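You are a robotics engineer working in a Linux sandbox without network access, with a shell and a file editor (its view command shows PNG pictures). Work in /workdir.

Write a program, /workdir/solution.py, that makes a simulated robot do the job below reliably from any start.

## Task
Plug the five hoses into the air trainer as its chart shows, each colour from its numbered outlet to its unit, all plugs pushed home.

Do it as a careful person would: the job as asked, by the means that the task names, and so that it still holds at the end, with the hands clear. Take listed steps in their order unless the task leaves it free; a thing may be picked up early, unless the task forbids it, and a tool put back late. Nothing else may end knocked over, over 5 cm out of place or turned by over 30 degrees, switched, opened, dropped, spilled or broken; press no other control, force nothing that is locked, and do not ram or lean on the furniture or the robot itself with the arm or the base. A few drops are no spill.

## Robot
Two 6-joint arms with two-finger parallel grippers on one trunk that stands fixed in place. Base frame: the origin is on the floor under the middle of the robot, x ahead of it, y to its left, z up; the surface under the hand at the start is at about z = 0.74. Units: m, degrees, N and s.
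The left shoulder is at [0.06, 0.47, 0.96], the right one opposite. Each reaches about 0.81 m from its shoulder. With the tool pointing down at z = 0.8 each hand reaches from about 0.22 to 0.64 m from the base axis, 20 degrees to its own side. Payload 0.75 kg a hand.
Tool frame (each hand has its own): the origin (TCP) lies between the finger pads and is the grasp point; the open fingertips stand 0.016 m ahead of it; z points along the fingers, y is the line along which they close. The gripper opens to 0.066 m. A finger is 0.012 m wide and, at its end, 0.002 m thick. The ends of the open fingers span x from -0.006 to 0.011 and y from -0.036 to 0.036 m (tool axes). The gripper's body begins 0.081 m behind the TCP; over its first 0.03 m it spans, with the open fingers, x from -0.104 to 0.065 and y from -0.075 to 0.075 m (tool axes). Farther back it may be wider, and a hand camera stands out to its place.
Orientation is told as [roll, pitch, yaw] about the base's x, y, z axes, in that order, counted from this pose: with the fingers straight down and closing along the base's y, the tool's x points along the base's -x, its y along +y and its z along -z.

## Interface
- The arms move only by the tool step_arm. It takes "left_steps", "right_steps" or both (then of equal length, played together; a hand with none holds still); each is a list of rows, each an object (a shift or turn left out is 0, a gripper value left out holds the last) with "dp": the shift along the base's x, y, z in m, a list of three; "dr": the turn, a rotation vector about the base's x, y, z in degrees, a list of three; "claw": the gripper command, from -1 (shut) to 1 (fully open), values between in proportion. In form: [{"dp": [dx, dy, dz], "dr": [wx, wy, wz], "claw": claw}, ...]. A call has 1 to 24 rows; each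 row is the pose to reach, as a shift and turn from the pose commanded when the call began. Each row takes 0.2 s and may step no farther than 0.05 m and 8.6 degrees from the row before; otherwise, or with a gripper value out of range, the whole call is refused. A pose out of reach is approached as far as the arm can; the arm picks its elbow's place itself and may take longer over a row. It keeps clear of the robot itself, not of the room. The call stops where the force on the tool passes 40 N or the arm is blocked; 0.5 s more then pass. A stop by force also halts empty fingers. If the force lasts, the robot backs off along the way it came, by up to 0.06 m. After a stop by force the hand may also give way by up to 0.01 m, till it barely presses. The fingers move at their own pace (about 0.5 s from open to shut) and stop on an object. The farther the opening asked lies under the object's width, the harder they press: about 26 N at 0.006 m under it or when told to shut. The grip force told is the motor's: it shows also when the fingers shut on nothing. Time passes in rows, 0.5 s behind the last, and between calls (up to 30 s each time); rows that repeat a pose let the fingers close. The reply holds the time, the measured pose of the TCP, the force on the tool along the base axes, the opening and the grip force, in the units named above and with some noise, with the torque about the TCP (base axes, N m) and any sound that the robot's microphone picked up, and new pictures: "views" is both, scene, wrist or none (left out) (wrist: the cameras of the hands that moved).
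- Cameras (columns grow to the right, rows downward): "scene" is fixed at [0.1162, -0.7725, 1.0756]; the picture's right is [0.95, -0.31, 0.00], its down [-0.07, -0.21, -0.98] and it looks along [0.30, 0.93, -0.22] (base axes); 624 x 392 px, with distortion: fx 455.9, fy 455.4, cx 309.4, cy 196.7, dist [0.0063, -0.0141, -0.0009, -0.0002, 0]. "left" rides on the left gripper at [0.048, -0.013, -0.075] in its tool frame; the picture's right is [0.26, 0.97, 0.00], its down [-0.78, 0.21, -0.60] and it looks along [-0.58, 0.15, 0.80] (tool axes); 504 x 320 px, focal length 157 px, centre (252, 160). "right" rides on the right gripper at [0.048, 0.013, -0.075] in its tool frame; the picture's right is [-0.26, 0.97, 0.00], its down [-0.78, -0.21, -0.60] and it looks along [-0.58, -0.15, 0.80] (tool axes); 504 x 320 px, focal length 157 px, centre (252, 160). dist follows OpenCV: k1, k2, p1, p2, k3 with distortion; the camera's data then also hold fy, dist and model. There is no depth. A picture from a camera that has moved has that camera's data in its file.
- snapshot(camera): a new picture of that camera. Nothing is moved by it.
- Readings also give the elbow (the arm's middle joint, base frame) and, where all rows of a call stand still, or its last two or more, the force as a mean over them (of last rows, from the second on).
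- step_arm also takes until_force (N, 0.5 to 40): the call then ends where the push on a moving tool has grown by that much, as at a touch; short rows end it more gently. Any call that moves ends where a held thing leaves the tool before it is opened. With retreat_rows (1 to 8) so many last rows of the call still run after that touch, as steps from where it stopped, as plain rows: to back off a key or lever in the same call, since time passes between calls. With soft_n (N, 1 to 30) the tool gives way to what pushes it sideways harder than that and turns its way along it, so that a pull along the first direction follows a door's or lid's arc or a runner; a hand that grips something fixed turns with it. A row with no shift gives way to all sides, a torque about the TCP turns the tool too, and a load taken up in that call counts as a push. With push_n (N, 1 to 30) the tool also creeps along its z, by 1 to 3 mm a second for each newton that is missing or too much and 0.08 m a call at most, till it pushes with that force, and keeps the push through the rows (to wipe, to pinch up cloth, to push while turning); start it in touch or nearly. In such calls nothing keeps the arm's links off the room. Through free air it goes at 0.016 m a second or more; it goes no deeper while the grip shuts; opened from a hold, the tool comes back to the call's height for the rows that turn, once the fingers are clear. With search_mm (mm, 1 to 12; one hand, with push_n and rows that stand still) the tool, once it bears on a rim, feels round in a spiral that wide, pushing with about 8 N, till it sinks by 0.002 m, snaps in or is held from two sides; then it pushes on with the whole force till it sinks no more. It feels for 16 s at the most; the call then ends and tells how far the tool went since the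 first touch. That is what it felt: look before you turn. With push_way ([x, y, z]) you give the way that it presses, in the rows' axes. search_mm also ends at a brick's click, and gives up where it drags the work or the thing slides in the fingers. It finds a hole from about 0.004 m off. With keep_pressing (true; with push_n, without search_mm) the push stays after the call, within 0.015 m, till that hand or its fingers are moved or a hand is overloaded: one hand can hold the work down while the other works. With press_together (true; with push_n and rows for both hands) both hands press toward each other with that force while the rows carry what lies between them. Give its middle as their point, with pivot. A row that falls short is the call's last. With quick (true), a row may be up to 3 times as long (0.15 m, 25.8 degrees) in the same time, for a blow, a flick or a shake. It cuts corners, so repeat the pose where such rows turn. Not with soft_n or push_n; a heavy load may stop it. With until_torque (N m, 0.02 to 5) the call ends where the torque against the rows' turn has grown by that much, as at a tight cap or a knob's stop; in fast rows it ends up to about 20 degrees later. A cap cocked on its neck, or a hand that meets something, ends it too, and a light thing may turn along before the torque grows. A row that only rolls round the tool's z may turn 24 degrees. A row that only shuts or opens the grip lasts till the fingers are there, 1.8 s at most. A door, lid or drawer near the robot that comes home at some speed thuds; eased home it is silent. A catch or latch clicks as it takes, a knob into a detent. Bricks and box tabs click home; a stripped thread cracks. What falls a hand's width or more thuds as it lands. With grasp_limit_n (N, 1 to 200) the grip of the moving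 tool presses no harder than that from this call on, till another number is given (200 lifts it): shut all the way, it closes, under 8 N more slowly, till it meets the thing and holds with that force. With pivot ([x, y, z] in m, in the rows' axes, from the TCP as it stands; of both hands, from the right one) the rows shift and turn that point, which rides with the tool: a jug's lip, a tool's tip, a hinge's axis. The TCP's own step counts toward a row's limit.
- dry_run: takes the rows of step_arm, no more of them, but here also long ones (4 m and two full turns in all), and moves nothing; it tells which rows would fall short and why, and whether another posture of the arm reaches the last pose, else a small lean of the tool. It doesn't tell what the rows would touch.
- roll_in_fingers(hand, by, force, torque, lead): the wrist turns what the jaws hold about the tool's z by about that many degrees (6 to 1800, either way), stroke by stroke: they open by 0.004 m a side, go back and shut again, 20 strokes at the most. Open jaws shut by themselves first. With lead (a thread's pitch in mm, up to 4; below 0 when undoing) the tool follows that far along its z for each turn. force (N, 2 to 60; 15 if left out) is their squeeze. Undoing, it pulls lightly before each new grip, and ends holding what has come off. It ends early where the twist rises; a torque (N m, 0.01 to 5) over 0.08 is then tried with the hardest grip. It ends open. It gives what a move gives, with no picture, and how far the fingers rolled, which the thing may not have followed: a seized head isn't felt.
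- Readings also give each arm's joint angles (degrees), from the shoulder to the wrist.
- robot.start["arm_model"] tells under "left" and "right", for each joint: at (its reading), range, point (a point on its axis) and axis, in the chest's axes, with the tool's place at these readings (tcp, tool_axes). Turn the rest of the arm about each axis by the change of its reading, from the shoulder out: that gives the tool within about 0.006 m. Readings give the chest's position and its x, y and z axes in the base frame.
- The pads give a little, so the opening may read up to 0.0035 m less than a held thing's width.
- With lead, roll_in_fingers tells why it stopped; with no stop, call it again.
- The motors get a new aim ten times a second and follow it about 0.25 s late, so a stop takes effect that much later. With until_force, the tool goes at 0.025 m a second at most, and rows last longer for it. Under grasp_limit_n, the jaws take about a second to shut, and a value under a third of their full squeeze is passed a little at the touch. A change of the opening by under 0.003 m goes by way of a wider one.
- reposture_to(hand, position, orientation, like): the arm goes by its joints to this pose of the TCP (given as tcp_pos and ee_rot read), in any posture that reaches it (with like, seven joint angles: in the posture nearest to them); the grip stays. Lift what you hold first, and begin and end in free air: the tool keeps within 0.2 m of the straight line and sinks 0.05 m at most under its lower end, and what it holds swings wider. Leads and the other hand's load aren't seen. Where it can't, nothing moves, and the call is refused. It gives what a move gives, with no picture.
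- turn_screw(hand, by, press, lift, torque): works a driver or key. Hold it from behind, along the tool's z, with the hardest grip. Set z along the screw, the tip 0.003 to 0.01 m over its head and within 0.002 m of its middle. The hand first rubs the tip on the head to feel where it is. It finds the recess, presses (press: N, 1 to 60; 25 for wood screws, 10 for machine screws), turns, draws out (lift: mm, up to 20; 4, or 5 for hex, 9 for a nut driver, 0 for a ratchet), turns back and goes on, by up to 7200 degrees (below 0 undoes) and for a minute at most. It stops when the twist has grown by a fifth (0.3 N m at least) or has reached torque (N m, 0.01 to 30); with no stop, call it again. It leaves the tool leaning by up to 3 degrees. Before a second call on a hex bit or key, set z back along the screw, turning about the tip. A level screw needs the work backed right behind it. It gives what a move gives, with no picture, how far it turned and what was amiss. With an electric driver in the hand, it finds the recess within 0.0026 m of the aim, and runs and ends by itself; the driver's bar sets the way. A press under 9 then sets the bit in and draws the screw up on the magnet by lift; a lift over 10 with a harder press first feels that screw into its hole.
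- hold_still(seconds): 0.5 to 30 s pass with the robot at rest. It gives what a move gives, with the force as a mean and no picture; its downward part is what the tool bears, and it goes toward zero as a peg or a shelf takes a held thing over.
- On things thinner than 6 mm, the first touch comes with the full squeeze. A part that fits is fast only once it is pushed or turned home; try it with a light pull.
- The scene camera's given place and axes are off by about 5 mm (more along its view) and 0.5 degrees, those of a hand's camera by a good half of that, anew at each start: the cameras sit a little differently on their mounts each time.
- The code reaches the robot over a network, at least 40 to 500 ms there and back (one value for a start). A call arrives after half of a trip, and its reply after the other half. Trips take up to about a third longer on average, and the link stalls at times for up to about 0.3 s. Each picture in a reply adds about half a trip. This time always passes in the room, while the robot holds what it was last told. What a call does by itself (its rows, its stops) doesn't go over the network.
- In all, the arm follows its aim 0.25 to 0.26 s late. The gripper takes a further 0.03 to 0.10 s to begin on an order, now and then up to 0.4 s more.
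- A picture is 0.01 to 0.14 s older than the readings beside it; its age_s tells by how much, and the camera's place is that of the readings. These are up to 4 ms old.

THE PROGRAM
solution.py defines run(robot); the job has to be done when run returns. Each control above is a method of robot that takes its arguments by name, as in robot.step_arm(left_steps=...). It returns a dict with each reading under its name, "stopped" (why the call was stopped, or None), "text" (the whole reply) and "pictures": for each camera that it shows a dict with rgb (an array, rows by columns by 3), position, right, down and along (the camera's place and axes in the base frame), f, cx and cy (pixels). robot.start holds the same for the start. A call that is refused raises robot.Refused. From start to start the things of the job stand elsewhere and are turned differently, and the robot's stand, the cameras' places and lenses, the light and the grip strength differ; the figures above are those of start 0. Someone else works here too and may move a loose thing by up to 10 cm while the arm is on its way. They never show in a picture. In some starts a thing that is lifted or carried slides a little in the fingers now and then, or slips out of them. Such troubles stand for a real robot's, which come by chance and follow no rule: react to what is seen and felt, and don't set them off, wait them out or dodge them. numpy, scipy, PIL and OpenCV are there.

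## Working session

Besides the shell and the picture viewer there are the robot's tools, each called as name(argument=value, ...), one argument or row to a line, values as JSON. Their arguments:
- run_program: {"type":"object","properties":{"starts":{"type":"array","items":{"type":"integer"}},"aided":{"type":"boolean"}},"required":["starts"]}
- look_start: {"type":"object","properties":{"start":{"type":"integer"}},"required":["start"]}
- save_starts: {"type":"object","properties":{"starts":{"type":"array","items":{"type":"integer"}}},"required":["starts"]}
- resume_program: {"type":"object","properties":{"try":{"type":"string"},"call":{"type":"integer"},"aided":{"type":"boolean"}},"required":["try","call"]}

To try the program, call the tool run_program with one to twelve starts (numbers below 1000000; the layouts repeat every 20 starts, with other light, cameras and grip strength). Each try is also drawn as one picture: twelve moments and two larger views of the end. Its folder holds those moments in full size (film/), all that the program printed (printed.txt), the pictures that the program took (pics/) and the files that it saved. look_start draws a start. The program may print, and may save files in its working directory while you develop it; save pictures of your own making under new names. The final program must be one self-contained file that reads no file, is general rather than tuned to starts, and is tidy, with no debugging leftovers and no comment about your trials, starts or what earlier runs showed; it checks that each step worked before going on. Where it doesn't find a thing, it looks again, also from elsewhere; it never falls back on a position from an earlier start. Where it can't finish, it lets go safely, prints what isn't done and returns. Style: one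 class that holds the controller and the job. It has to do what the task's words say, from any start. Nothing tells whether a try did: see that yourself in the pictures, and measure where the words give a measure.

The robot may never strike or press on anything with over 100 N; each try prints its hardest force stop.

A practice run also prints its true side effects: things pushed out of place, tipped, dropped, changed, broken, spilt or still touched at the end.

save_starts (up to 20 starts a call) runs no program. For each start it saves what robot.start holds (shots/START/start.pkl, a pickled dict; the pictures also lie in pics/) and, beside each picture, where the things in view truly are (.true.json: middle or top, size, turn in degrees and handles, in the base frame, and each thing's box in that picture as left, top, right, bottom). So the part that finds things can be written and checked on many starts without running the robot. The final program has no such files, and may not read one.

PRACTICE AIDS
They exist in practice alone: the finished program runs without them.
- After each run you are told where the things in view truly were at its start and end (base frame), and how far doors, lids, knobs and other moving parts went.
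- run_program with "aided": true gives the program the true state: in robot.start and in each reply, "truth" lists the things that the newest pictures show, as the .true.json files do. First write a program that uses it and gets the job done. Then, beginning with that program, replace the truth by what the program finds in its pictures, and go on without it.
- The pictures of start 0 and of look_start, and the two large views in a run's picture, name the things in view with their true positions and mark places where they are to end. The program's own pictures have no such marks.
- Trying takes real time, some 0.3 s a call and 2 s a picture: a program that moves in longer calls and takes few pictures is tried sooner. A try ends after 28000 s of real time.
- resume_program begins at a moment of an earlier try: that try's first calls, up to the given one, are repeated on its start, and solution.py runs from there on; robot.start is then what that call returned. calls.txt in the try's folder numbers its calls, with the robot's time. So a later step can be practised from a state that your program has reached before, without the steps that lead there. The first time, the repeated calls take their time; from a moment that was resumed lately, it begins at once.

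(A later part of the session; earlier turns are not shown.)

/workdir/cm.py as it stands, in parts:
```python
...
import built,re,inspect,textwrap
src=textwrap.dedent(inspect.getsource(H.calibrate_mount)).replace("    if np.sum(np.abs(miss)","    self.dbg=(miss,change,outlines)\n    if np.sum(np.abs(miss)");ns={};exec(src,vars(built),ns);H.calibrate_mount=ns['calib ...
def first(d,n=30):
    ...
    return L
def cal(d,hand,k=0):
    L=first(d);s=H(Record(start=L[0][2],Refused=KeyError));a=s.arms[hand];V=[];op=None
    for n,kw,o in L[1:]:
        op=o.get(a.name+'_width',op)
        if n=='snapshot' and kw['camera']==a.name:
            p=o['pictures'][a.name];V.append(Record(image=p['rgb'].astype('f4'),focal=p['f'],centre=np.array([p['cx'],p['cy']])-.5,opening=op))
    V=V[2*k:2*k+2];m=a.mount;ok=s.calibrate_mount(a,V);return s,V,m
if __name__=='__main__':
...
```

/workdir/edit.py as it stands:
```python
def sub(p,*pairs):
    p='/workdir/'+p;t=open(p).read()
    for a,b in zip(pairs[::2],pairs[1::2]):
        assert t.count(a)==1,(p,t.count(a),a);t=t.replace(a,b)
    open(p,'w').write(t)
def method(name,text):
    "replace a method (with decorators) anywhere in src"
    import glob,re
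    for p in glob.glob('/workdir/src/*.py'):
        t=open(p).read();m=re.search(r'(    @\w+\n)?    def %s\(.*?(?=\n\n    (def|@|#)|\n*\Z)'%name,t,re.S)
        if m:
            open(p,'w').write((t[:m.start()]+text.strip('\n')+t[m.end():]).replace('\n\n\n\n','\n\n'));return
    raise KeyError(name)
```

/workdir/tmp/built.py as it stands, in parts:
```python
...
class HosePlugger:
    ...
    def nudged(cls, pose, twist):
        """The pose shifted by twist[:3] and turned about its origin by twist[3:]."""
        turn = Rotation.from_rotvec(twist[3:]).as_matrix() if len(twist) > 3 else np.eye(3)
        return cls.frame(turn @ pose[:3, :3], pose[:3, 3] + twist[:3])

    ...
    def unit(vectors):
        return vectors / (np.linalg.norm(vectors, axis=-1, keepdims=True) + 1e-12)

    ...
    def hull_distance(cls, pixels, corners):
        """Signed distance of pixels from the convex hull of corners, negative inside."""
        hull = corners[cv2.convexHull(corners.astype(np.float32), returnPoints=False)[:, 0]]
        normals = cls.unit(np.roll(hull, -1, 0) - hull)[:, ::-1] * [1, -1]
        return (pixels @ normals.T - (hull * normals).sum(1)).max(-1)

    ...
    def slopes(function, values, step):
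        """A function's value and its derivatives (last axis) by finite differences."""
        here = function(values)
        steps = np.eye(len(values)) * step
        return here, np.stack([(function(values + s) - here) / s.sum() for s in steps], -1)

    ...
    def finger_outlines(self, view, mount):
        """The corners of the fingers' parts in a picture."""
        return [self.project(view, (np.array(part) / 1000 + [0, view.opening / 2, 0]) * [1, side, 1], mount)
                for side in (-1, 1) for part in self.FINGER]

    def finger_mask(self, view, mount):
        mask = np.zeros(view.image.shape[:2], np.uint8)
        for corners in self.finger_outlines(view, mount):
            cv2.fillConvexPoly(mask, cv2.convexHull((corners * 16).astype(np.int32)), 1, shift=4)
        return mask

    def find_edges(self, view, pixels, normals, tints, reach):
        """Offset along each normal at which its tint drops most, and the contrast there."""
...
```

View /workdir/tmp/m.png

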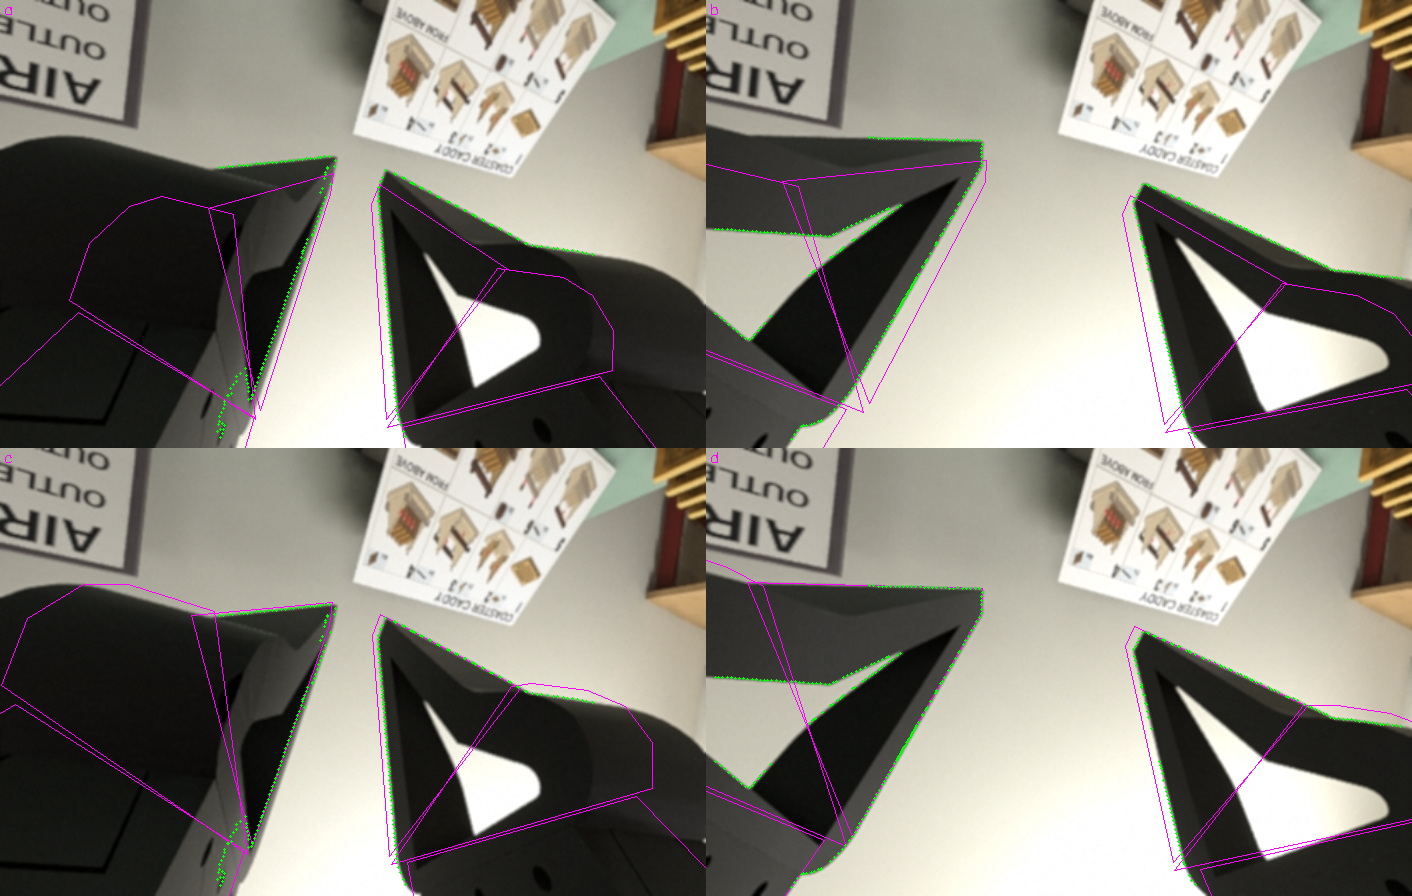

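```bash
cd /workdir; cat > tmp/e11.py <<'EOF'
import sys;sys.path.insert(0,'/workdir')
from edit import *
method('calibrate_mount','''
    def finger_rim(self, view, mount, reach):
        """Points on the rim of the dark shape that lies within some pixels of where the fingers should be."""
        light = cv2.GaussianBlur(view.image.max(2), (0, 0), 0.8)
        expected = self.finger_mask(view, mount) > 0
        room = np.maximum(np.percentile(light[~expected], 60), ndimage.maximum_filter(light, 21))
        solid = ndimage.binary_fill_holes(ndimage.binary_opening(2 * light < np.median(light[expected]) + room))
        rim = solid & ~ndimage.binary_erosion(solid) & (ndimage.distance_transform_edt(~expected) < reach)
        rows, columns = (index[::3] + 6 for index in np.nonzero(rim[6:-6, 6:-6]))
        slope = np.stack(np.gradient(ndimage.gaussian_filter(solid * 1.0, 1.5))[::-1], -1)
        pixels, normals = np.c_[columns, rows], -self.unit(slope[rows, columns])
        offset, _ = self.find_edges(view, pixels, normals, np.full((len(rows), 3), -1.0), 2.0)
        return pixels + normals * offset[:, None]

    def calibrate_mount(self, arm, views):
        """Find the camera's true place on the hand from the fingers' outlines; return whether they fit."""
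        spread, change = np.full(6, 0.003), np.zeros(6)

        def misfit(guess):
            mount = self.nudged(arm.mount, guess)
            return np.concatenate([
                np.min([self.hull_distance(rim, part) for part in self.finger_outlines(view, mount)], 0)
                for view, rim in zip(views, rims)])

        for reach in (30, 20, 10):
            rims = [self.finger_rim(view, self.nudged(arm.mount, change), reach) for view in views]
            for scale in np.geomspace(reach / 2, 0.3, 16):
                miss, slope = self.slopes(misfit, change, 1e-6)
                weighted = slope.T / (scale ** 2 + miss ** 2) / (1 + (miss / (4 * scale)) ** 2) / 9
                change -= np.linalg.solve(weighted @ slope + np.diag(spread ** -2),
                                          weighted @ miss + change / spread ** 2)
        if np.sum(np.abs(miss) < 0.6) < 130 * len(views):
            return False
        arm.mount = self.nudged(arm.mount, change)
        return True
''')
sub('cm.py','def cal(d,hand,k=0):','def cal(d,hand,k=0,set=None):','m=a.mount;ok','a.mount=a.mount if set is None else set;m=a.mount;ok')
EOF
python tmp/e11.py; cat > t1.py <<'EOF'
from cm import *
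np.set_printoptions(precision=1,suppress=True);rng=np.random.default_rng(0)
for d in sorted(glob.glob('runs/02[1-9]_*')):
    o=[]
    for h in (0,1):
        try: s,V,m=cal(d,h)
        except Exception: continue
        miss,ch,_=s.dbg;M=s.arms[h].mount;E=[]
        for k in range(3):
            m2=m.copy();m2[:3,3]=M[:3,3]+s.unit(rng.normal(size=3))*.011;E.append(np.linalg.norm((cal(d,h,0,m2)[0].arms[h].mount-M)[:3,3])*1000)
        o.append('%d/%d %s %s'%((abs(miss)<.6).sum(),len(miss),ch[:3]*1000,np.array(E)))
    print(d[14:],*o)
EOF
python t1.py
```

```text
20
21
22
23
24
27
31
33
37
38
40
42
43
44
50
51
53
54
57
58
```

```bash
cd /workdir; sed -i 's/change,outlines)/change,rims)/' cm.py; python t1.py
```

```text
20 501/556 [1.2 1.7 1.6] [0. 0. 0.] 545/574 [ 0.8 -0.9 -2.1] [11. 11. 11.]
21 498/554 [ 1.4 -1.8  0.5] [0. 0. 0.] 515/573 [-2.1  1.1  0.5] [0. 0. 0.]
22 487/559 [-2.1  2.8  2.2] [0. 0. 0.] 521/569 [-1.3  2.1 -1.9] [0. 0. 0.]
23 496/574 [-0.8 -1.5 -3.5] [0. 0. 0.] 516/577 [-4.4  0.4  2.8] [11.  0. 11.]
24 507/568 [ 3.8 -0.3 -3.3] [0. 0. 0.] 508/558 [ 1.2 -2.1  2.3] [0. 0. 0.]
27 502/569 [-0.6  0.7 -1.6] [0. 0. 0.] 532/567 [ 4.1 -1.9 -3.7] [0. 0. 0.]
31 512/557 [-0.1  0.2 -0.3] [11.  0.  0.] 508/572 [ 1.2 -2.4 -2.8] [0. 0. 0.]
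33 517/563 [ 3.9 -1.5 -2. ] [0. 0. 0.] 523/575 [-0.9  2.6 -0.7] [0. 0. 0.]
37 528/563 [ 1.4 -1.6 -1.7] [ 0.  0. 11.] 513/589 [-4.1  1.3  0.3] [0. 0. 0.]
38 511/580 [ 0.5  0.1 -5. ] [0. 0. 0.] 506/571 [-2.5  1.3  1.9] [0. 0. 0.]
40 514/558 [ 2.6 -3.8 -0.3] [0. 0. 0.] 511/568 [-3.3 -1.1  3.6] [11.  0.  0.]
42 511/573 [ 1.5  1.3 -1.4] [0. 0. 0.] 519/569 [-1.7  2.6  1.1] [0. 0. 0.]
43 528/577 [-1.4 -0.6 -3.5] [0. 0. 0.] 517/568 [-1.8  0.2 -0.5] [0. 0. 0.]
44 498/580 [ 1.4 -1.6 -4.8] [0. 0. 0.] 525/568 [-0.4  2.7  1.3] [0. 0. 0.]
50 512/571 [-3.2  2.5  1.9] [ 0.  0. 11.] 518/594 [ 0.3  1.9 -4.9] [0. 0. 0.]
51 509/561 [ 1.5 -1.8 -0.8] [0. 0. 0.] 533/582 [-1.6 -1.5 -2.8] [0. 0. 0.]
53 525/570 [ 2.1  1.6 -4.9] [0. 0. 0.] 505/572 [ 1.9  1.5 -1. ] [0. 0. 0.]
54 509/563 [ 4.  -3.7 -2.4] [0. 0. 0.] 504/568 [-0.3 -3.   0.7] [0.1 0.  0. ]
57 510/568 [-2.2 -0.2  1. ] [ 0. 11.  0.] 508/577 [ 1.3  0.3 -3.7] [0. 0. 0.]
58 446/640 [-9.8  1.2  4.6] [ 0. 11.  0.]
```

```bash
cd /workdir; cat dv.sh; sh dv.sh 022_start43 455 900 170 | grep -v "  at \|closed\|survey\|again"
```

```text
#!/bin/sh
# dv.sh RUN from to
awk -v a=$2 -v b=$3 '$1>=a && $1<=b' /workdir/runs/$1/dev.txt | grep -v doubt | cut -c1-${4:-150}
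470   red 5 (-147.4 268.1 7.6 h-3 p-1) score 0.91 drawback 0.0 snag 0 left t26 o0.030 sNone cost 4.0
470 TAKE red 5 None left
473 refined (-148.2 268.2 7.8 h-4 p-0) true(-148.0 268.1 7.0 h-6 p0)
473   grip 26 0.03 None cost 4.0 [-153.66  268.54   19.44]
485 lay (-180.0 71.4 11.5 h-29 p0)
506   red 1 (-177.8 76.4 8.1 h-26 p4) score 0.85 drawback 0.0 snag 0 left t33 o0.030 s1 cost 0.3
506 TAKE red 1 1 left
510 refined (-179.5 76.2 7.7 h-25 p-2) true(-178.8 75.8 7.1 h-26 p0)
510   grip 33 0.03 1 cost 0.3 [-185.6    79.     19.14]
523 hold 0.0136 (-37.1 227.4 49.5 h-0 p-0) (-36.3 227.7 49.8 h-0 p2) true(-36.0 227.0 49.9 h0 p2)
527   aimed (0, 0) [-1.8   0.05 -0.17] [-2.7  3.1  0.5]
528     push 1 [  1.15 229.22  47.48] [-3.36  2.75  1.28] 0.0136 False 
529     push 3 [  3.26 228.28  47.79] [-4.79  3.12  1.45] 0.0136 False 
530     push 5 [  5.93 228.37  47.92] [-6.37  2.53  1.27] 0.0136 False 
531     push 7 [  8.12 228.39  47.97] [-7.77  1.77  1.36] 0.0136 False 
532     push 9 [  9.46 228.68  47.79] [-12.69   3.68   1.46] 0.0136 False 
533     push 11 [  9.79 228.69  47.85] [-13.08   3.36   1.38] 0.0136 False 
534     push 13 [ 10.48 228.82  47.84] [-16.51   3.72   0.35] 0.0136 False 
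535     push 15 [ 13.76 228.97  47.91] [-11.25  -0.19  -1.84] 0.0136 True 
542 seat 1 red 0.63 (-12.1 228.1 48.0 h0 p0) true(-12.0 228.0 48.0 h0 p0)
558   red 5 (-72.7 321.1 9.1 h28 p2) score 0.81 drawback -12.0 snag 0 left t26 o0.025 sNone cost 5.1
558 TAKE red 5 None left
562 refined (-73.0 320.2 7.2 h30 p-0) true(-72.7 321.0 8.0 h28 p0)
562   grip 26 0.025 None cost 5.2 [-78.48 318.82  19.34]
571 lay (-180.0 71.4 11.5 h-27 p-0)
592   swap red 5 [5]
592   red 5 (-77.7 213.9 9.2 h-106 p8) score 0.70 drawback -12.0 snag 9 left t10 o0.021 sNone cost 13.2
592   tug red left at [-153.08  209.74   26.61] by [-38.27  92.39  57.  ] cost 16.1
592 TAKE red 5 tug left
596   grip 0 0.02 [-0.04  0.09  0.    0.    0.    1.  ] cost 16.5 [-150.98  212.72   24.15]
625   red 5 (-105.6 254.4 9.0 h-78 p8) score 0.67 drawback -12.0 snag 0 left t20 o0.021 sNone cost 9.1
625 TAKE red 5 None left
628 refined (-105.0 254.8 8.2 h-74 p5) true(-105.6 254.9 8.8 h-74 p5)
628   grip 26 0.03 None cost 8.7 [-108.93  263.01   18.92]
637 lay (-180.0 71.4 11.5 h-27 p0)
659   swap red 5 [5]
659   red 5 (-97.6 242.3 9.5 h-104 p7) score 0.47 drawback -12.0 snag 1 left t-20 o0.021 sNone cost 7.8
659   tug red left at [-93.52 287.82  16.67] by [-106.07 -106.07    0.  ] cost 8.0
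659 TAKE red 5 tug left
662   grip 0 0.02 [-0.11 -0.11  0.    0.    0.    0.  ] cost 8.0 [-93.25 287.39  16.67]
691   swap red 5 [5]
691   red 5 (-96.5 253.2 10.2 h-54 p3) score 0.64 drawback -12.0 snag 1 left t33 o0.030 sNone cost 7.2
691   tug red left at [-130.98  283.39   16.67] by [-106.07 -106.07  -28.5 ] cost 8.5
691 TAKE red 5 tug left
694   grip 0 0.02 [-0.11 -0.11  0.    0.    0.   -0.5 ] cost 7.9 [-122.93  285.27   16.67]
723   swap red 5 [5]
723   red 5 (-73.4 237.1 10.3 h-75 p-5) score 0.65 drawback -12.0 snag 3 left t10 o0.030 sNone cost 5.2
723   tug red left at [-123.21  267.39   16.67] by [-106.07 -106.07  -57.  ] cost 9.2
723 TAKE red 5 None left
726 refined (-72.7 238.4 8.4 h-75 p8) true(-73.5 237.9 8.7 h-78 p5)
726   grip 10 0.03 None cost 5.2 [-73.49 241.23  19.46]
737 lay (-200.0 71.4 11.5 h-27 p-0)
758   swap red 5 [5]
758   red 5 (-127.8 184.6 29.8 h72 p-4) score 0.74 drawback -12.0 snag 13 right t26 o0.030 s5 cost 0.8
758 TAKE red 5 5 right
761 refined (-129.3 183.8 29.3 h68 p-7) true(-128.8 185.2 28.3 h75 p-1)
761   grip 33 0.03 5 cost 1.1 [-132.99  178.61   39.14]
778 hold 0.0139 (-37.0 0.7 48.0 h-0 p15) (-37.0 2.3 47.7 h1 p15) true(-36.9 1.0 43.5 h-2 p10)
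783   aimed (0, 0) [-2.03 -0.35  0.59] [ 1.   3.6 -1.8]
784     push 1 [ 1.62  0.01 48.57] [-7.57 -1.95  1.2 ] 0.0139 False 
785     push 3 [ 1.68  0.78 47.73] [-12.03  -3.85   2.69] 0.0139 False 
786     push 5 [ 1.78  1.25 47.06] [-16.16  -5.26   3.3 ] 0.0139 False 
787     push 7 [ 1.78  1.34 47.15] [-8.46  2.04 -1.87] 0.0139 False 
788     push 9 [ 1.88  1.47 47.36] [-12.42   1.43  -2.89] 0.0139 False 
789     push 11 [ 1.89  1.64 47.57] [-13.02   2.22  -1.16] 0.0139 False 
791 face 0.0139 (-25.2 2.1 48.4 h-0 p-0) (-25.1 1.2 45.9 h0 p3) true(-26.0 -0.0 43.9 h0 p-6)
800   aimed (0, 0) [-1.79 -0.02 -0.8 ] [0.3 1.8 0.7]
801     push 1 [ 1.04 -0.35 46.47] [-5.51 -2.72  0.61] 0.0139 False 
802     push 3 [ 1.14 -0.09 46.15] [-9.58 -3.    1.52] 0.0139 False 
803     push 5 [ 1.03  0.08 45.89] [-12.78  -4.04   2.17] 0.0139 False 
804     push 7 [ 1.03  0.08 46.07] [-8.51  1.15 -2.89] 0.0139 False 
805     push 9 [ 1.35  0.5  46.54] [-8.78  4.19 -0.63] 0.0139 False 
806     push 11 [ 1.24  0.82 46.79] [-13.58  -0.41  -2.06] 0.0139 False 
808 face 0.0139 (-25.2 1.0 47.5 h-0 p-0) (-25.2 0.8 47.6 h-1 p0) true(-26.0 0.0 45.0 h0 p-10)
817   aimed (0, 0) [-1.62 -0.42 -0.22] [-0.4  2.   0.9]
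818     push 1 [ 0.94 -0.3  46.37] [-6.97 -2.81  1.27] 0.0139 False 
819     push 3 [ 1.04 -0.18 46.37] [-10.78  -3.62   0.54] 0.0139 False 
820     push 5 [ 1.13  0.72 48.3 ] [-8.98  0.1  -1.38] 0.0139 False 
821     push 7 [ 1.15  0.79 47.87] [-7.2   4.49  2.46] 0.0139 False 
822     push 9 [ 1.25  1.07 47.57] [-18.64  -4.     3.31] 0.0139 False 
823     push 11 [ 1.25  1.27 47.47] [-15.72   0.78   1.69] 0.0139 False 
825 face 0.0139 (-25.2 2.0 47.5 h-0 p-0) (-25.3 1.1 47.7 h-3 p0) true(-26.0 1.1 45.0 h1 p-10)
828 lay (-200.0 56.4 11.5 h-29 p0)
837 seat 5 red EMPTY 0.01
853   swap red 5 [5]
853   red 5 (-214.4 114.7 35.7 h-87 p34) score 0.51 drawback -12.0 snag 20 left t26 o0.030 sNone cost 4.3
853 TAKE red 5 None left
857 refined (-213.3 113.9 33.3 h-98 p49) true(-213.8 114.3 34.5 h81 p52)
857   grip 20 0.03 None cost 4.4 [-211.92  123.49   39.67]
869 lay (-180.0 91.4 11.5 h-23 p0)
891   swap red 5 [5]
891   red 5 (-211.8 118.6 36.1 h-85 p38) score 0.58 drawback -12.0 snag 20 left t20 o0.030 sNone cost 4.6
891 TAKE red 5 None left
```

```bash
cd /workdir; cat > tmp/e12.py <<'EOF'
import sys;sys.path.insert(0,'/workdir')
from edit import *
sub('src/20_loc.py','''        for reach in (30, 20, 10):
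            rims = [self.finger_rim(view, self.nudged(arm.mount, change), reach) for view in views]
            for scale in np.geomspace(reach / 2, 0.3, 16):
''','''        for reach in (40, 12):
            rims = [self.finger_rim(view, self.nudged(arm.mount, change), reach) for view in views]
            shifts = product(np.arange(-3, 4) * reach * 1e-4, repeat=3)
            change = max((change + [*shift, 0, 0, 0] for shift in shifts),
                         key=lambda guess: np.sum(np.abs(misfit(guess)) < reach / 8))
            for scale in np.geomspace(reach / 8, 0.3, 16):
''')
EOF
python tmp/e12.py; python t1.py | cut -c1-90 | grep -E "^58|1[01]\. "; python pl2.py 022 43:458:1 43:492:1 43:546:1 43:580:1 43:650:1 43:745:1 43:840:1 43:880:1
```

```text
58 446/644 [-9.8  1.2  4.5] [0.1 0.1 0. ]
43:458:1 3.4s 0.2s ('red', 5, 'left', 'cost 4.0', None, '(-147 268 8 h-3)', False)
43:492:1 3.3s 0.1s ('red', 1, 'left', 'cost 0.3', 1, '(-178 76 8 h-26)', False)
43:546:1 2.7s 0.0s ('red', 5, 'left', 'cost 5.1', None, '(-73 321 9 h28)', False)
43:580:1 2.7s 0.7s ('red', 5, 'left', 'cost 16.1', 'tug', '(-78 214 9 h-107)', array([-0.04,  0.09,  1.  ]))
43:650:1 3.1s 0.6s ('red', 5, 'left', 'cost 8.0', 'tug', '(-96 241 10 h-97)', array([-0.11, -0.11,  0.  ]))
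43:745:1 2.4s 0.5s ('red', 5, 'right', 'cost 1.2', 5, '(-128 185 30 h72)', False)
43:840:1 2.8s 0.7s ('red', 5, 'left', 'cost 4.2', None, '(-215 116 39 h-89)', False)
43:880:1 2.4s 0.7s ('red', 5, 'left', 'cost 4.2', None, '(-212 119 36 h-85)', False)
```

View /workdir/tmp/m.png

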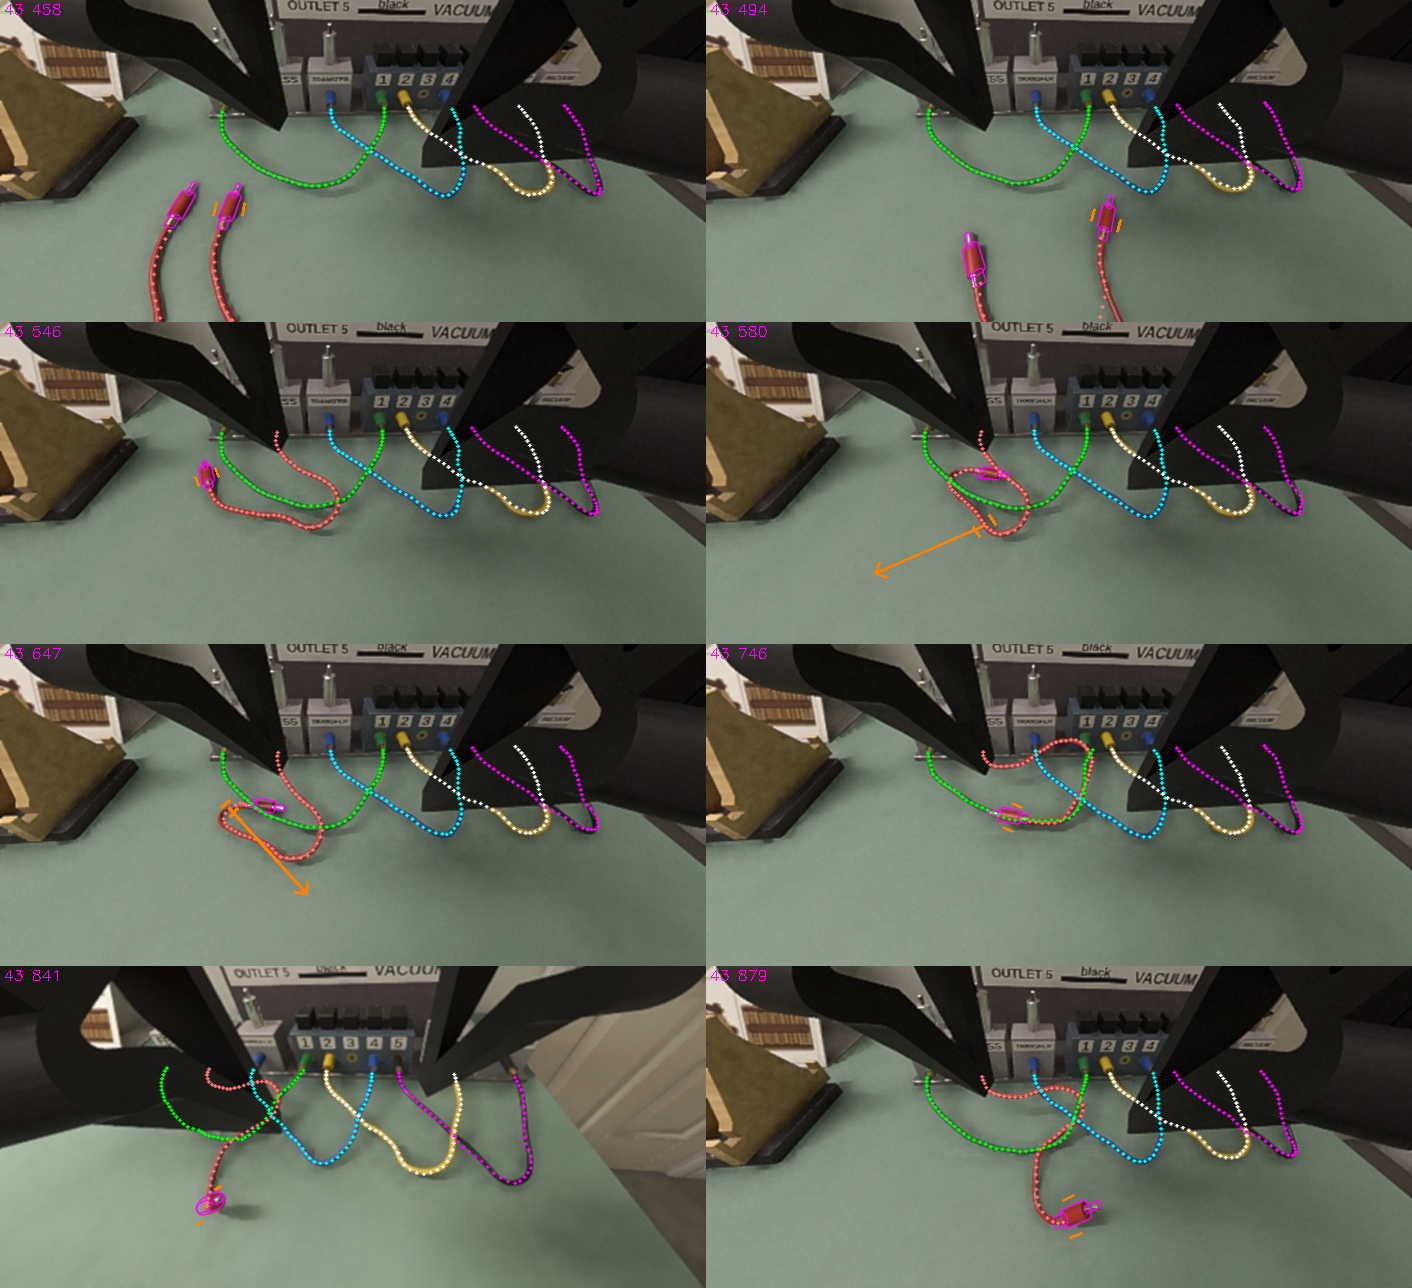

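```bash
cd /workdir; grep -H " face " runs/02*/dev.txt runs/019*/dev.txt | sed 's#runs/##; s#/dev.txt##' | cut -c1-130; python pl2.py 022 54:425:1 54:540:15 54:690:1 51:420:1 51:545:1 40:510:1 42:420:1
```

```text
020_start1:234 face 0.0137 (-25.2 -37.4 51.7 h0 p-1) (-24.0 -37.8 48.1 h1 p20) true(-24.9 -37.0 49.3 h3 p18)
020_start16:329 face 0.0136 (-25.2 69.0 47.8 h0 p-0) (-25.0 69.0 47.8 h-0 p0) true(-26.0 69.0 48.0 h0 p0)
020_start17:438 face 0.0134 (-25.2 -0.8 50.2 h-0 p-0) (-25.0 -0.7 49.5 h1 p-0) true(-26.0 -1.0 51.0 h-1 p1)
020_start17:511 face 0.0134 (-25.2 229.2 44.9 h0 p-0) (-25.3 229.6 44.0 h3 p-1) true(-26.0 229.9 44.0 h3 p-2)
021_start20:281 face 0.0133 (-25.2 -151.3 48.7 h0 p0) (-25.2 -151.2 49.0 h-0 p-2) true(-17.0 -152.0 45.1 h0 p8)
021_start20:301 face 0.0133 (-25.2 -151.0 47.8 h-0 p-0) (-25.2 -151.1 47.5 h-1 p0) true(-18.0 -152.0 44.0 h0 p10)
021_start20:317 face 0.0133 (-25.2 -151.0 47.8 h-1 p-0) (-25.2 -151.0 47.8 h-1 p-0) true(-18.0 -152.0 44.0 h0 p9)
021_start38:419 face 0.0136 (-25.2 69.2 49.0 h0 p0) (-25.1 69.2 48.1 h1 p2) true(-26.0 69.0 48.9 h1 p1)
021_start38:736 face 0.0136 (-25.2 226.0 47.1 h0 p-0) (-25.4 224.7 47.9 h-4 p10) true(-26.0 227.1 41.6 h-1 p-3)
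022_start43:791 face 0.0139 (-25.2 2.1 48.4 h-0 p-0) (-25.1 1.2 45.9 h0 p3) true(-26.0 -0.0 43.9 h0 p-6)
022_start43:808 face 0.0139 (-25.2 1.0 47.5 h-0 p-0) (-25.2 0.8 47.6 h-1 p0) true(-26.0 0.0 45.0 h0 p-10)
022_start43:825 face 0.0139 (-25.2 2.0 47.5 h-0 p-0) (-25.3 1.1 47.7 h-3 p0) true(-26.0 1.1 45.0 h1 p-10)
022_start44:447 face 0.0137 (-25.2 152.5 45.8 h-0 p-1) (-25.1 152.8 44.5 h-0 p1) true(-26.0 153.0 45.0 h1 p0)
022_start51:283 face 0.0136 (-25.2 -35.9 46.1 h-0 p-0) (-25.2 -35.8 45.3 h1 p-1) true(-26.0 -36.0 46.0 h-1 p-1)
022_start54:514 face 0.0135 (-25.2 72.9 44.7 h1 p-0) (-25.0 72.9 45.1 h1 p-1) true(-26.0 73.0 46.0 h181 p0)
019_start2:190 face 0.0136 (-24.8 -2.4 49.9 h0 p-0) [-1.07  0.12  0.56] (-25.5 -2.5 50.2 h-0 p-0) true(-26.0 -2.0 51.0 h-1 p-1)
019_start2:626 face 0.0136 (-22.1 -71.9 48.4 h1 p0) [-4.    0.47  2.16] (-24.3 -71.6 49.3 h1 p0) true(-22.0 -72.0 48.0 h0 p0)
019_start2:637 face 0.0136 (-24.8 -70.8 49.2 h-0 p-0) [-4.    0.55  2.21] (-24.6 -70.8 49.3 h-1 p-0) true(-23.0 -71.0 48.0 h-2 p-1
019_start2:652 face 0.0136 (-26.2 -70.8 48.0 h-0 p-0) [-3.52  0.46  1.9 ] (-25.5 -71.1 47.7 h-0 p2) true(-24.0 -71.0 46.9 h-1 p1)
019_start6:395 face 0.0136 (-31.7 39.7 47.0 h-0 p-1) [ 6.   -0.92 -4.08] (-26.7 38.3 42.3 h-1 p3) true(-26.0 40.0 47.9 h4 p-5)
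019_start6:410 face 0.0136 (-22.6 33.6 48.1 h-0 p-0) [-2.07  0.3   1.58] (-25.5 34.1 49.3 h1 p-1) true(-22.0 35.0 52.0 h8 p-10)
019_start6:664 face 0.0133 (-30.2 223.2 46.5 h0 p-0) [ 3.85  0.56 -1.85] (-25.5 223.6 44.9 h1 p-3) true(-26.0 224.0 45.1 h2 p-1)
54:425:1 4.2s 0.1s ('red', 1, 'left', 'cost 1.1', 1, '(-213 148 12 h78)', False)
54:540:15 2.6s 0.7s ('green', 0, 'left', 'cost 9.1', 'tug', '(-186 120 8 h-151)', array([ 0.  ,  0.07, -1.  ]))
54:690:1 2.8s 0.5s ('green', 0, 'left', 'cost 9.2', 'tug', '(-185 121 8 h-151)', array([-0.05,  0.05, -1.  ]))
51:420:1 4.2s 0.7s ('green', 0, 'left', 'cost 9.0', 'tug', '(-23 165 9 h29)', array([-0.15,  0.  ,  1.  ]))
51:545:1 3.8s 0.6s ('green', 0, 'left', 'cost 9.0', 'tug', '(-23 179 8 h23)', array([-0.15,  0.  ,  1.  ]))
40:510:1 2.6s 0.7s ('red', 1, 'right', 'cost 7.5', 'tug', '(-143 110 9 h60)', array([-0.07,  0.  ,  0.5 ]))
42:420:1 4.0s 0.8s ('green', 0, 'left', 'cost 11.1', 'tug', '(-190 181 10 h163)', array([-0.09, -0.09,  0.  ]))
```

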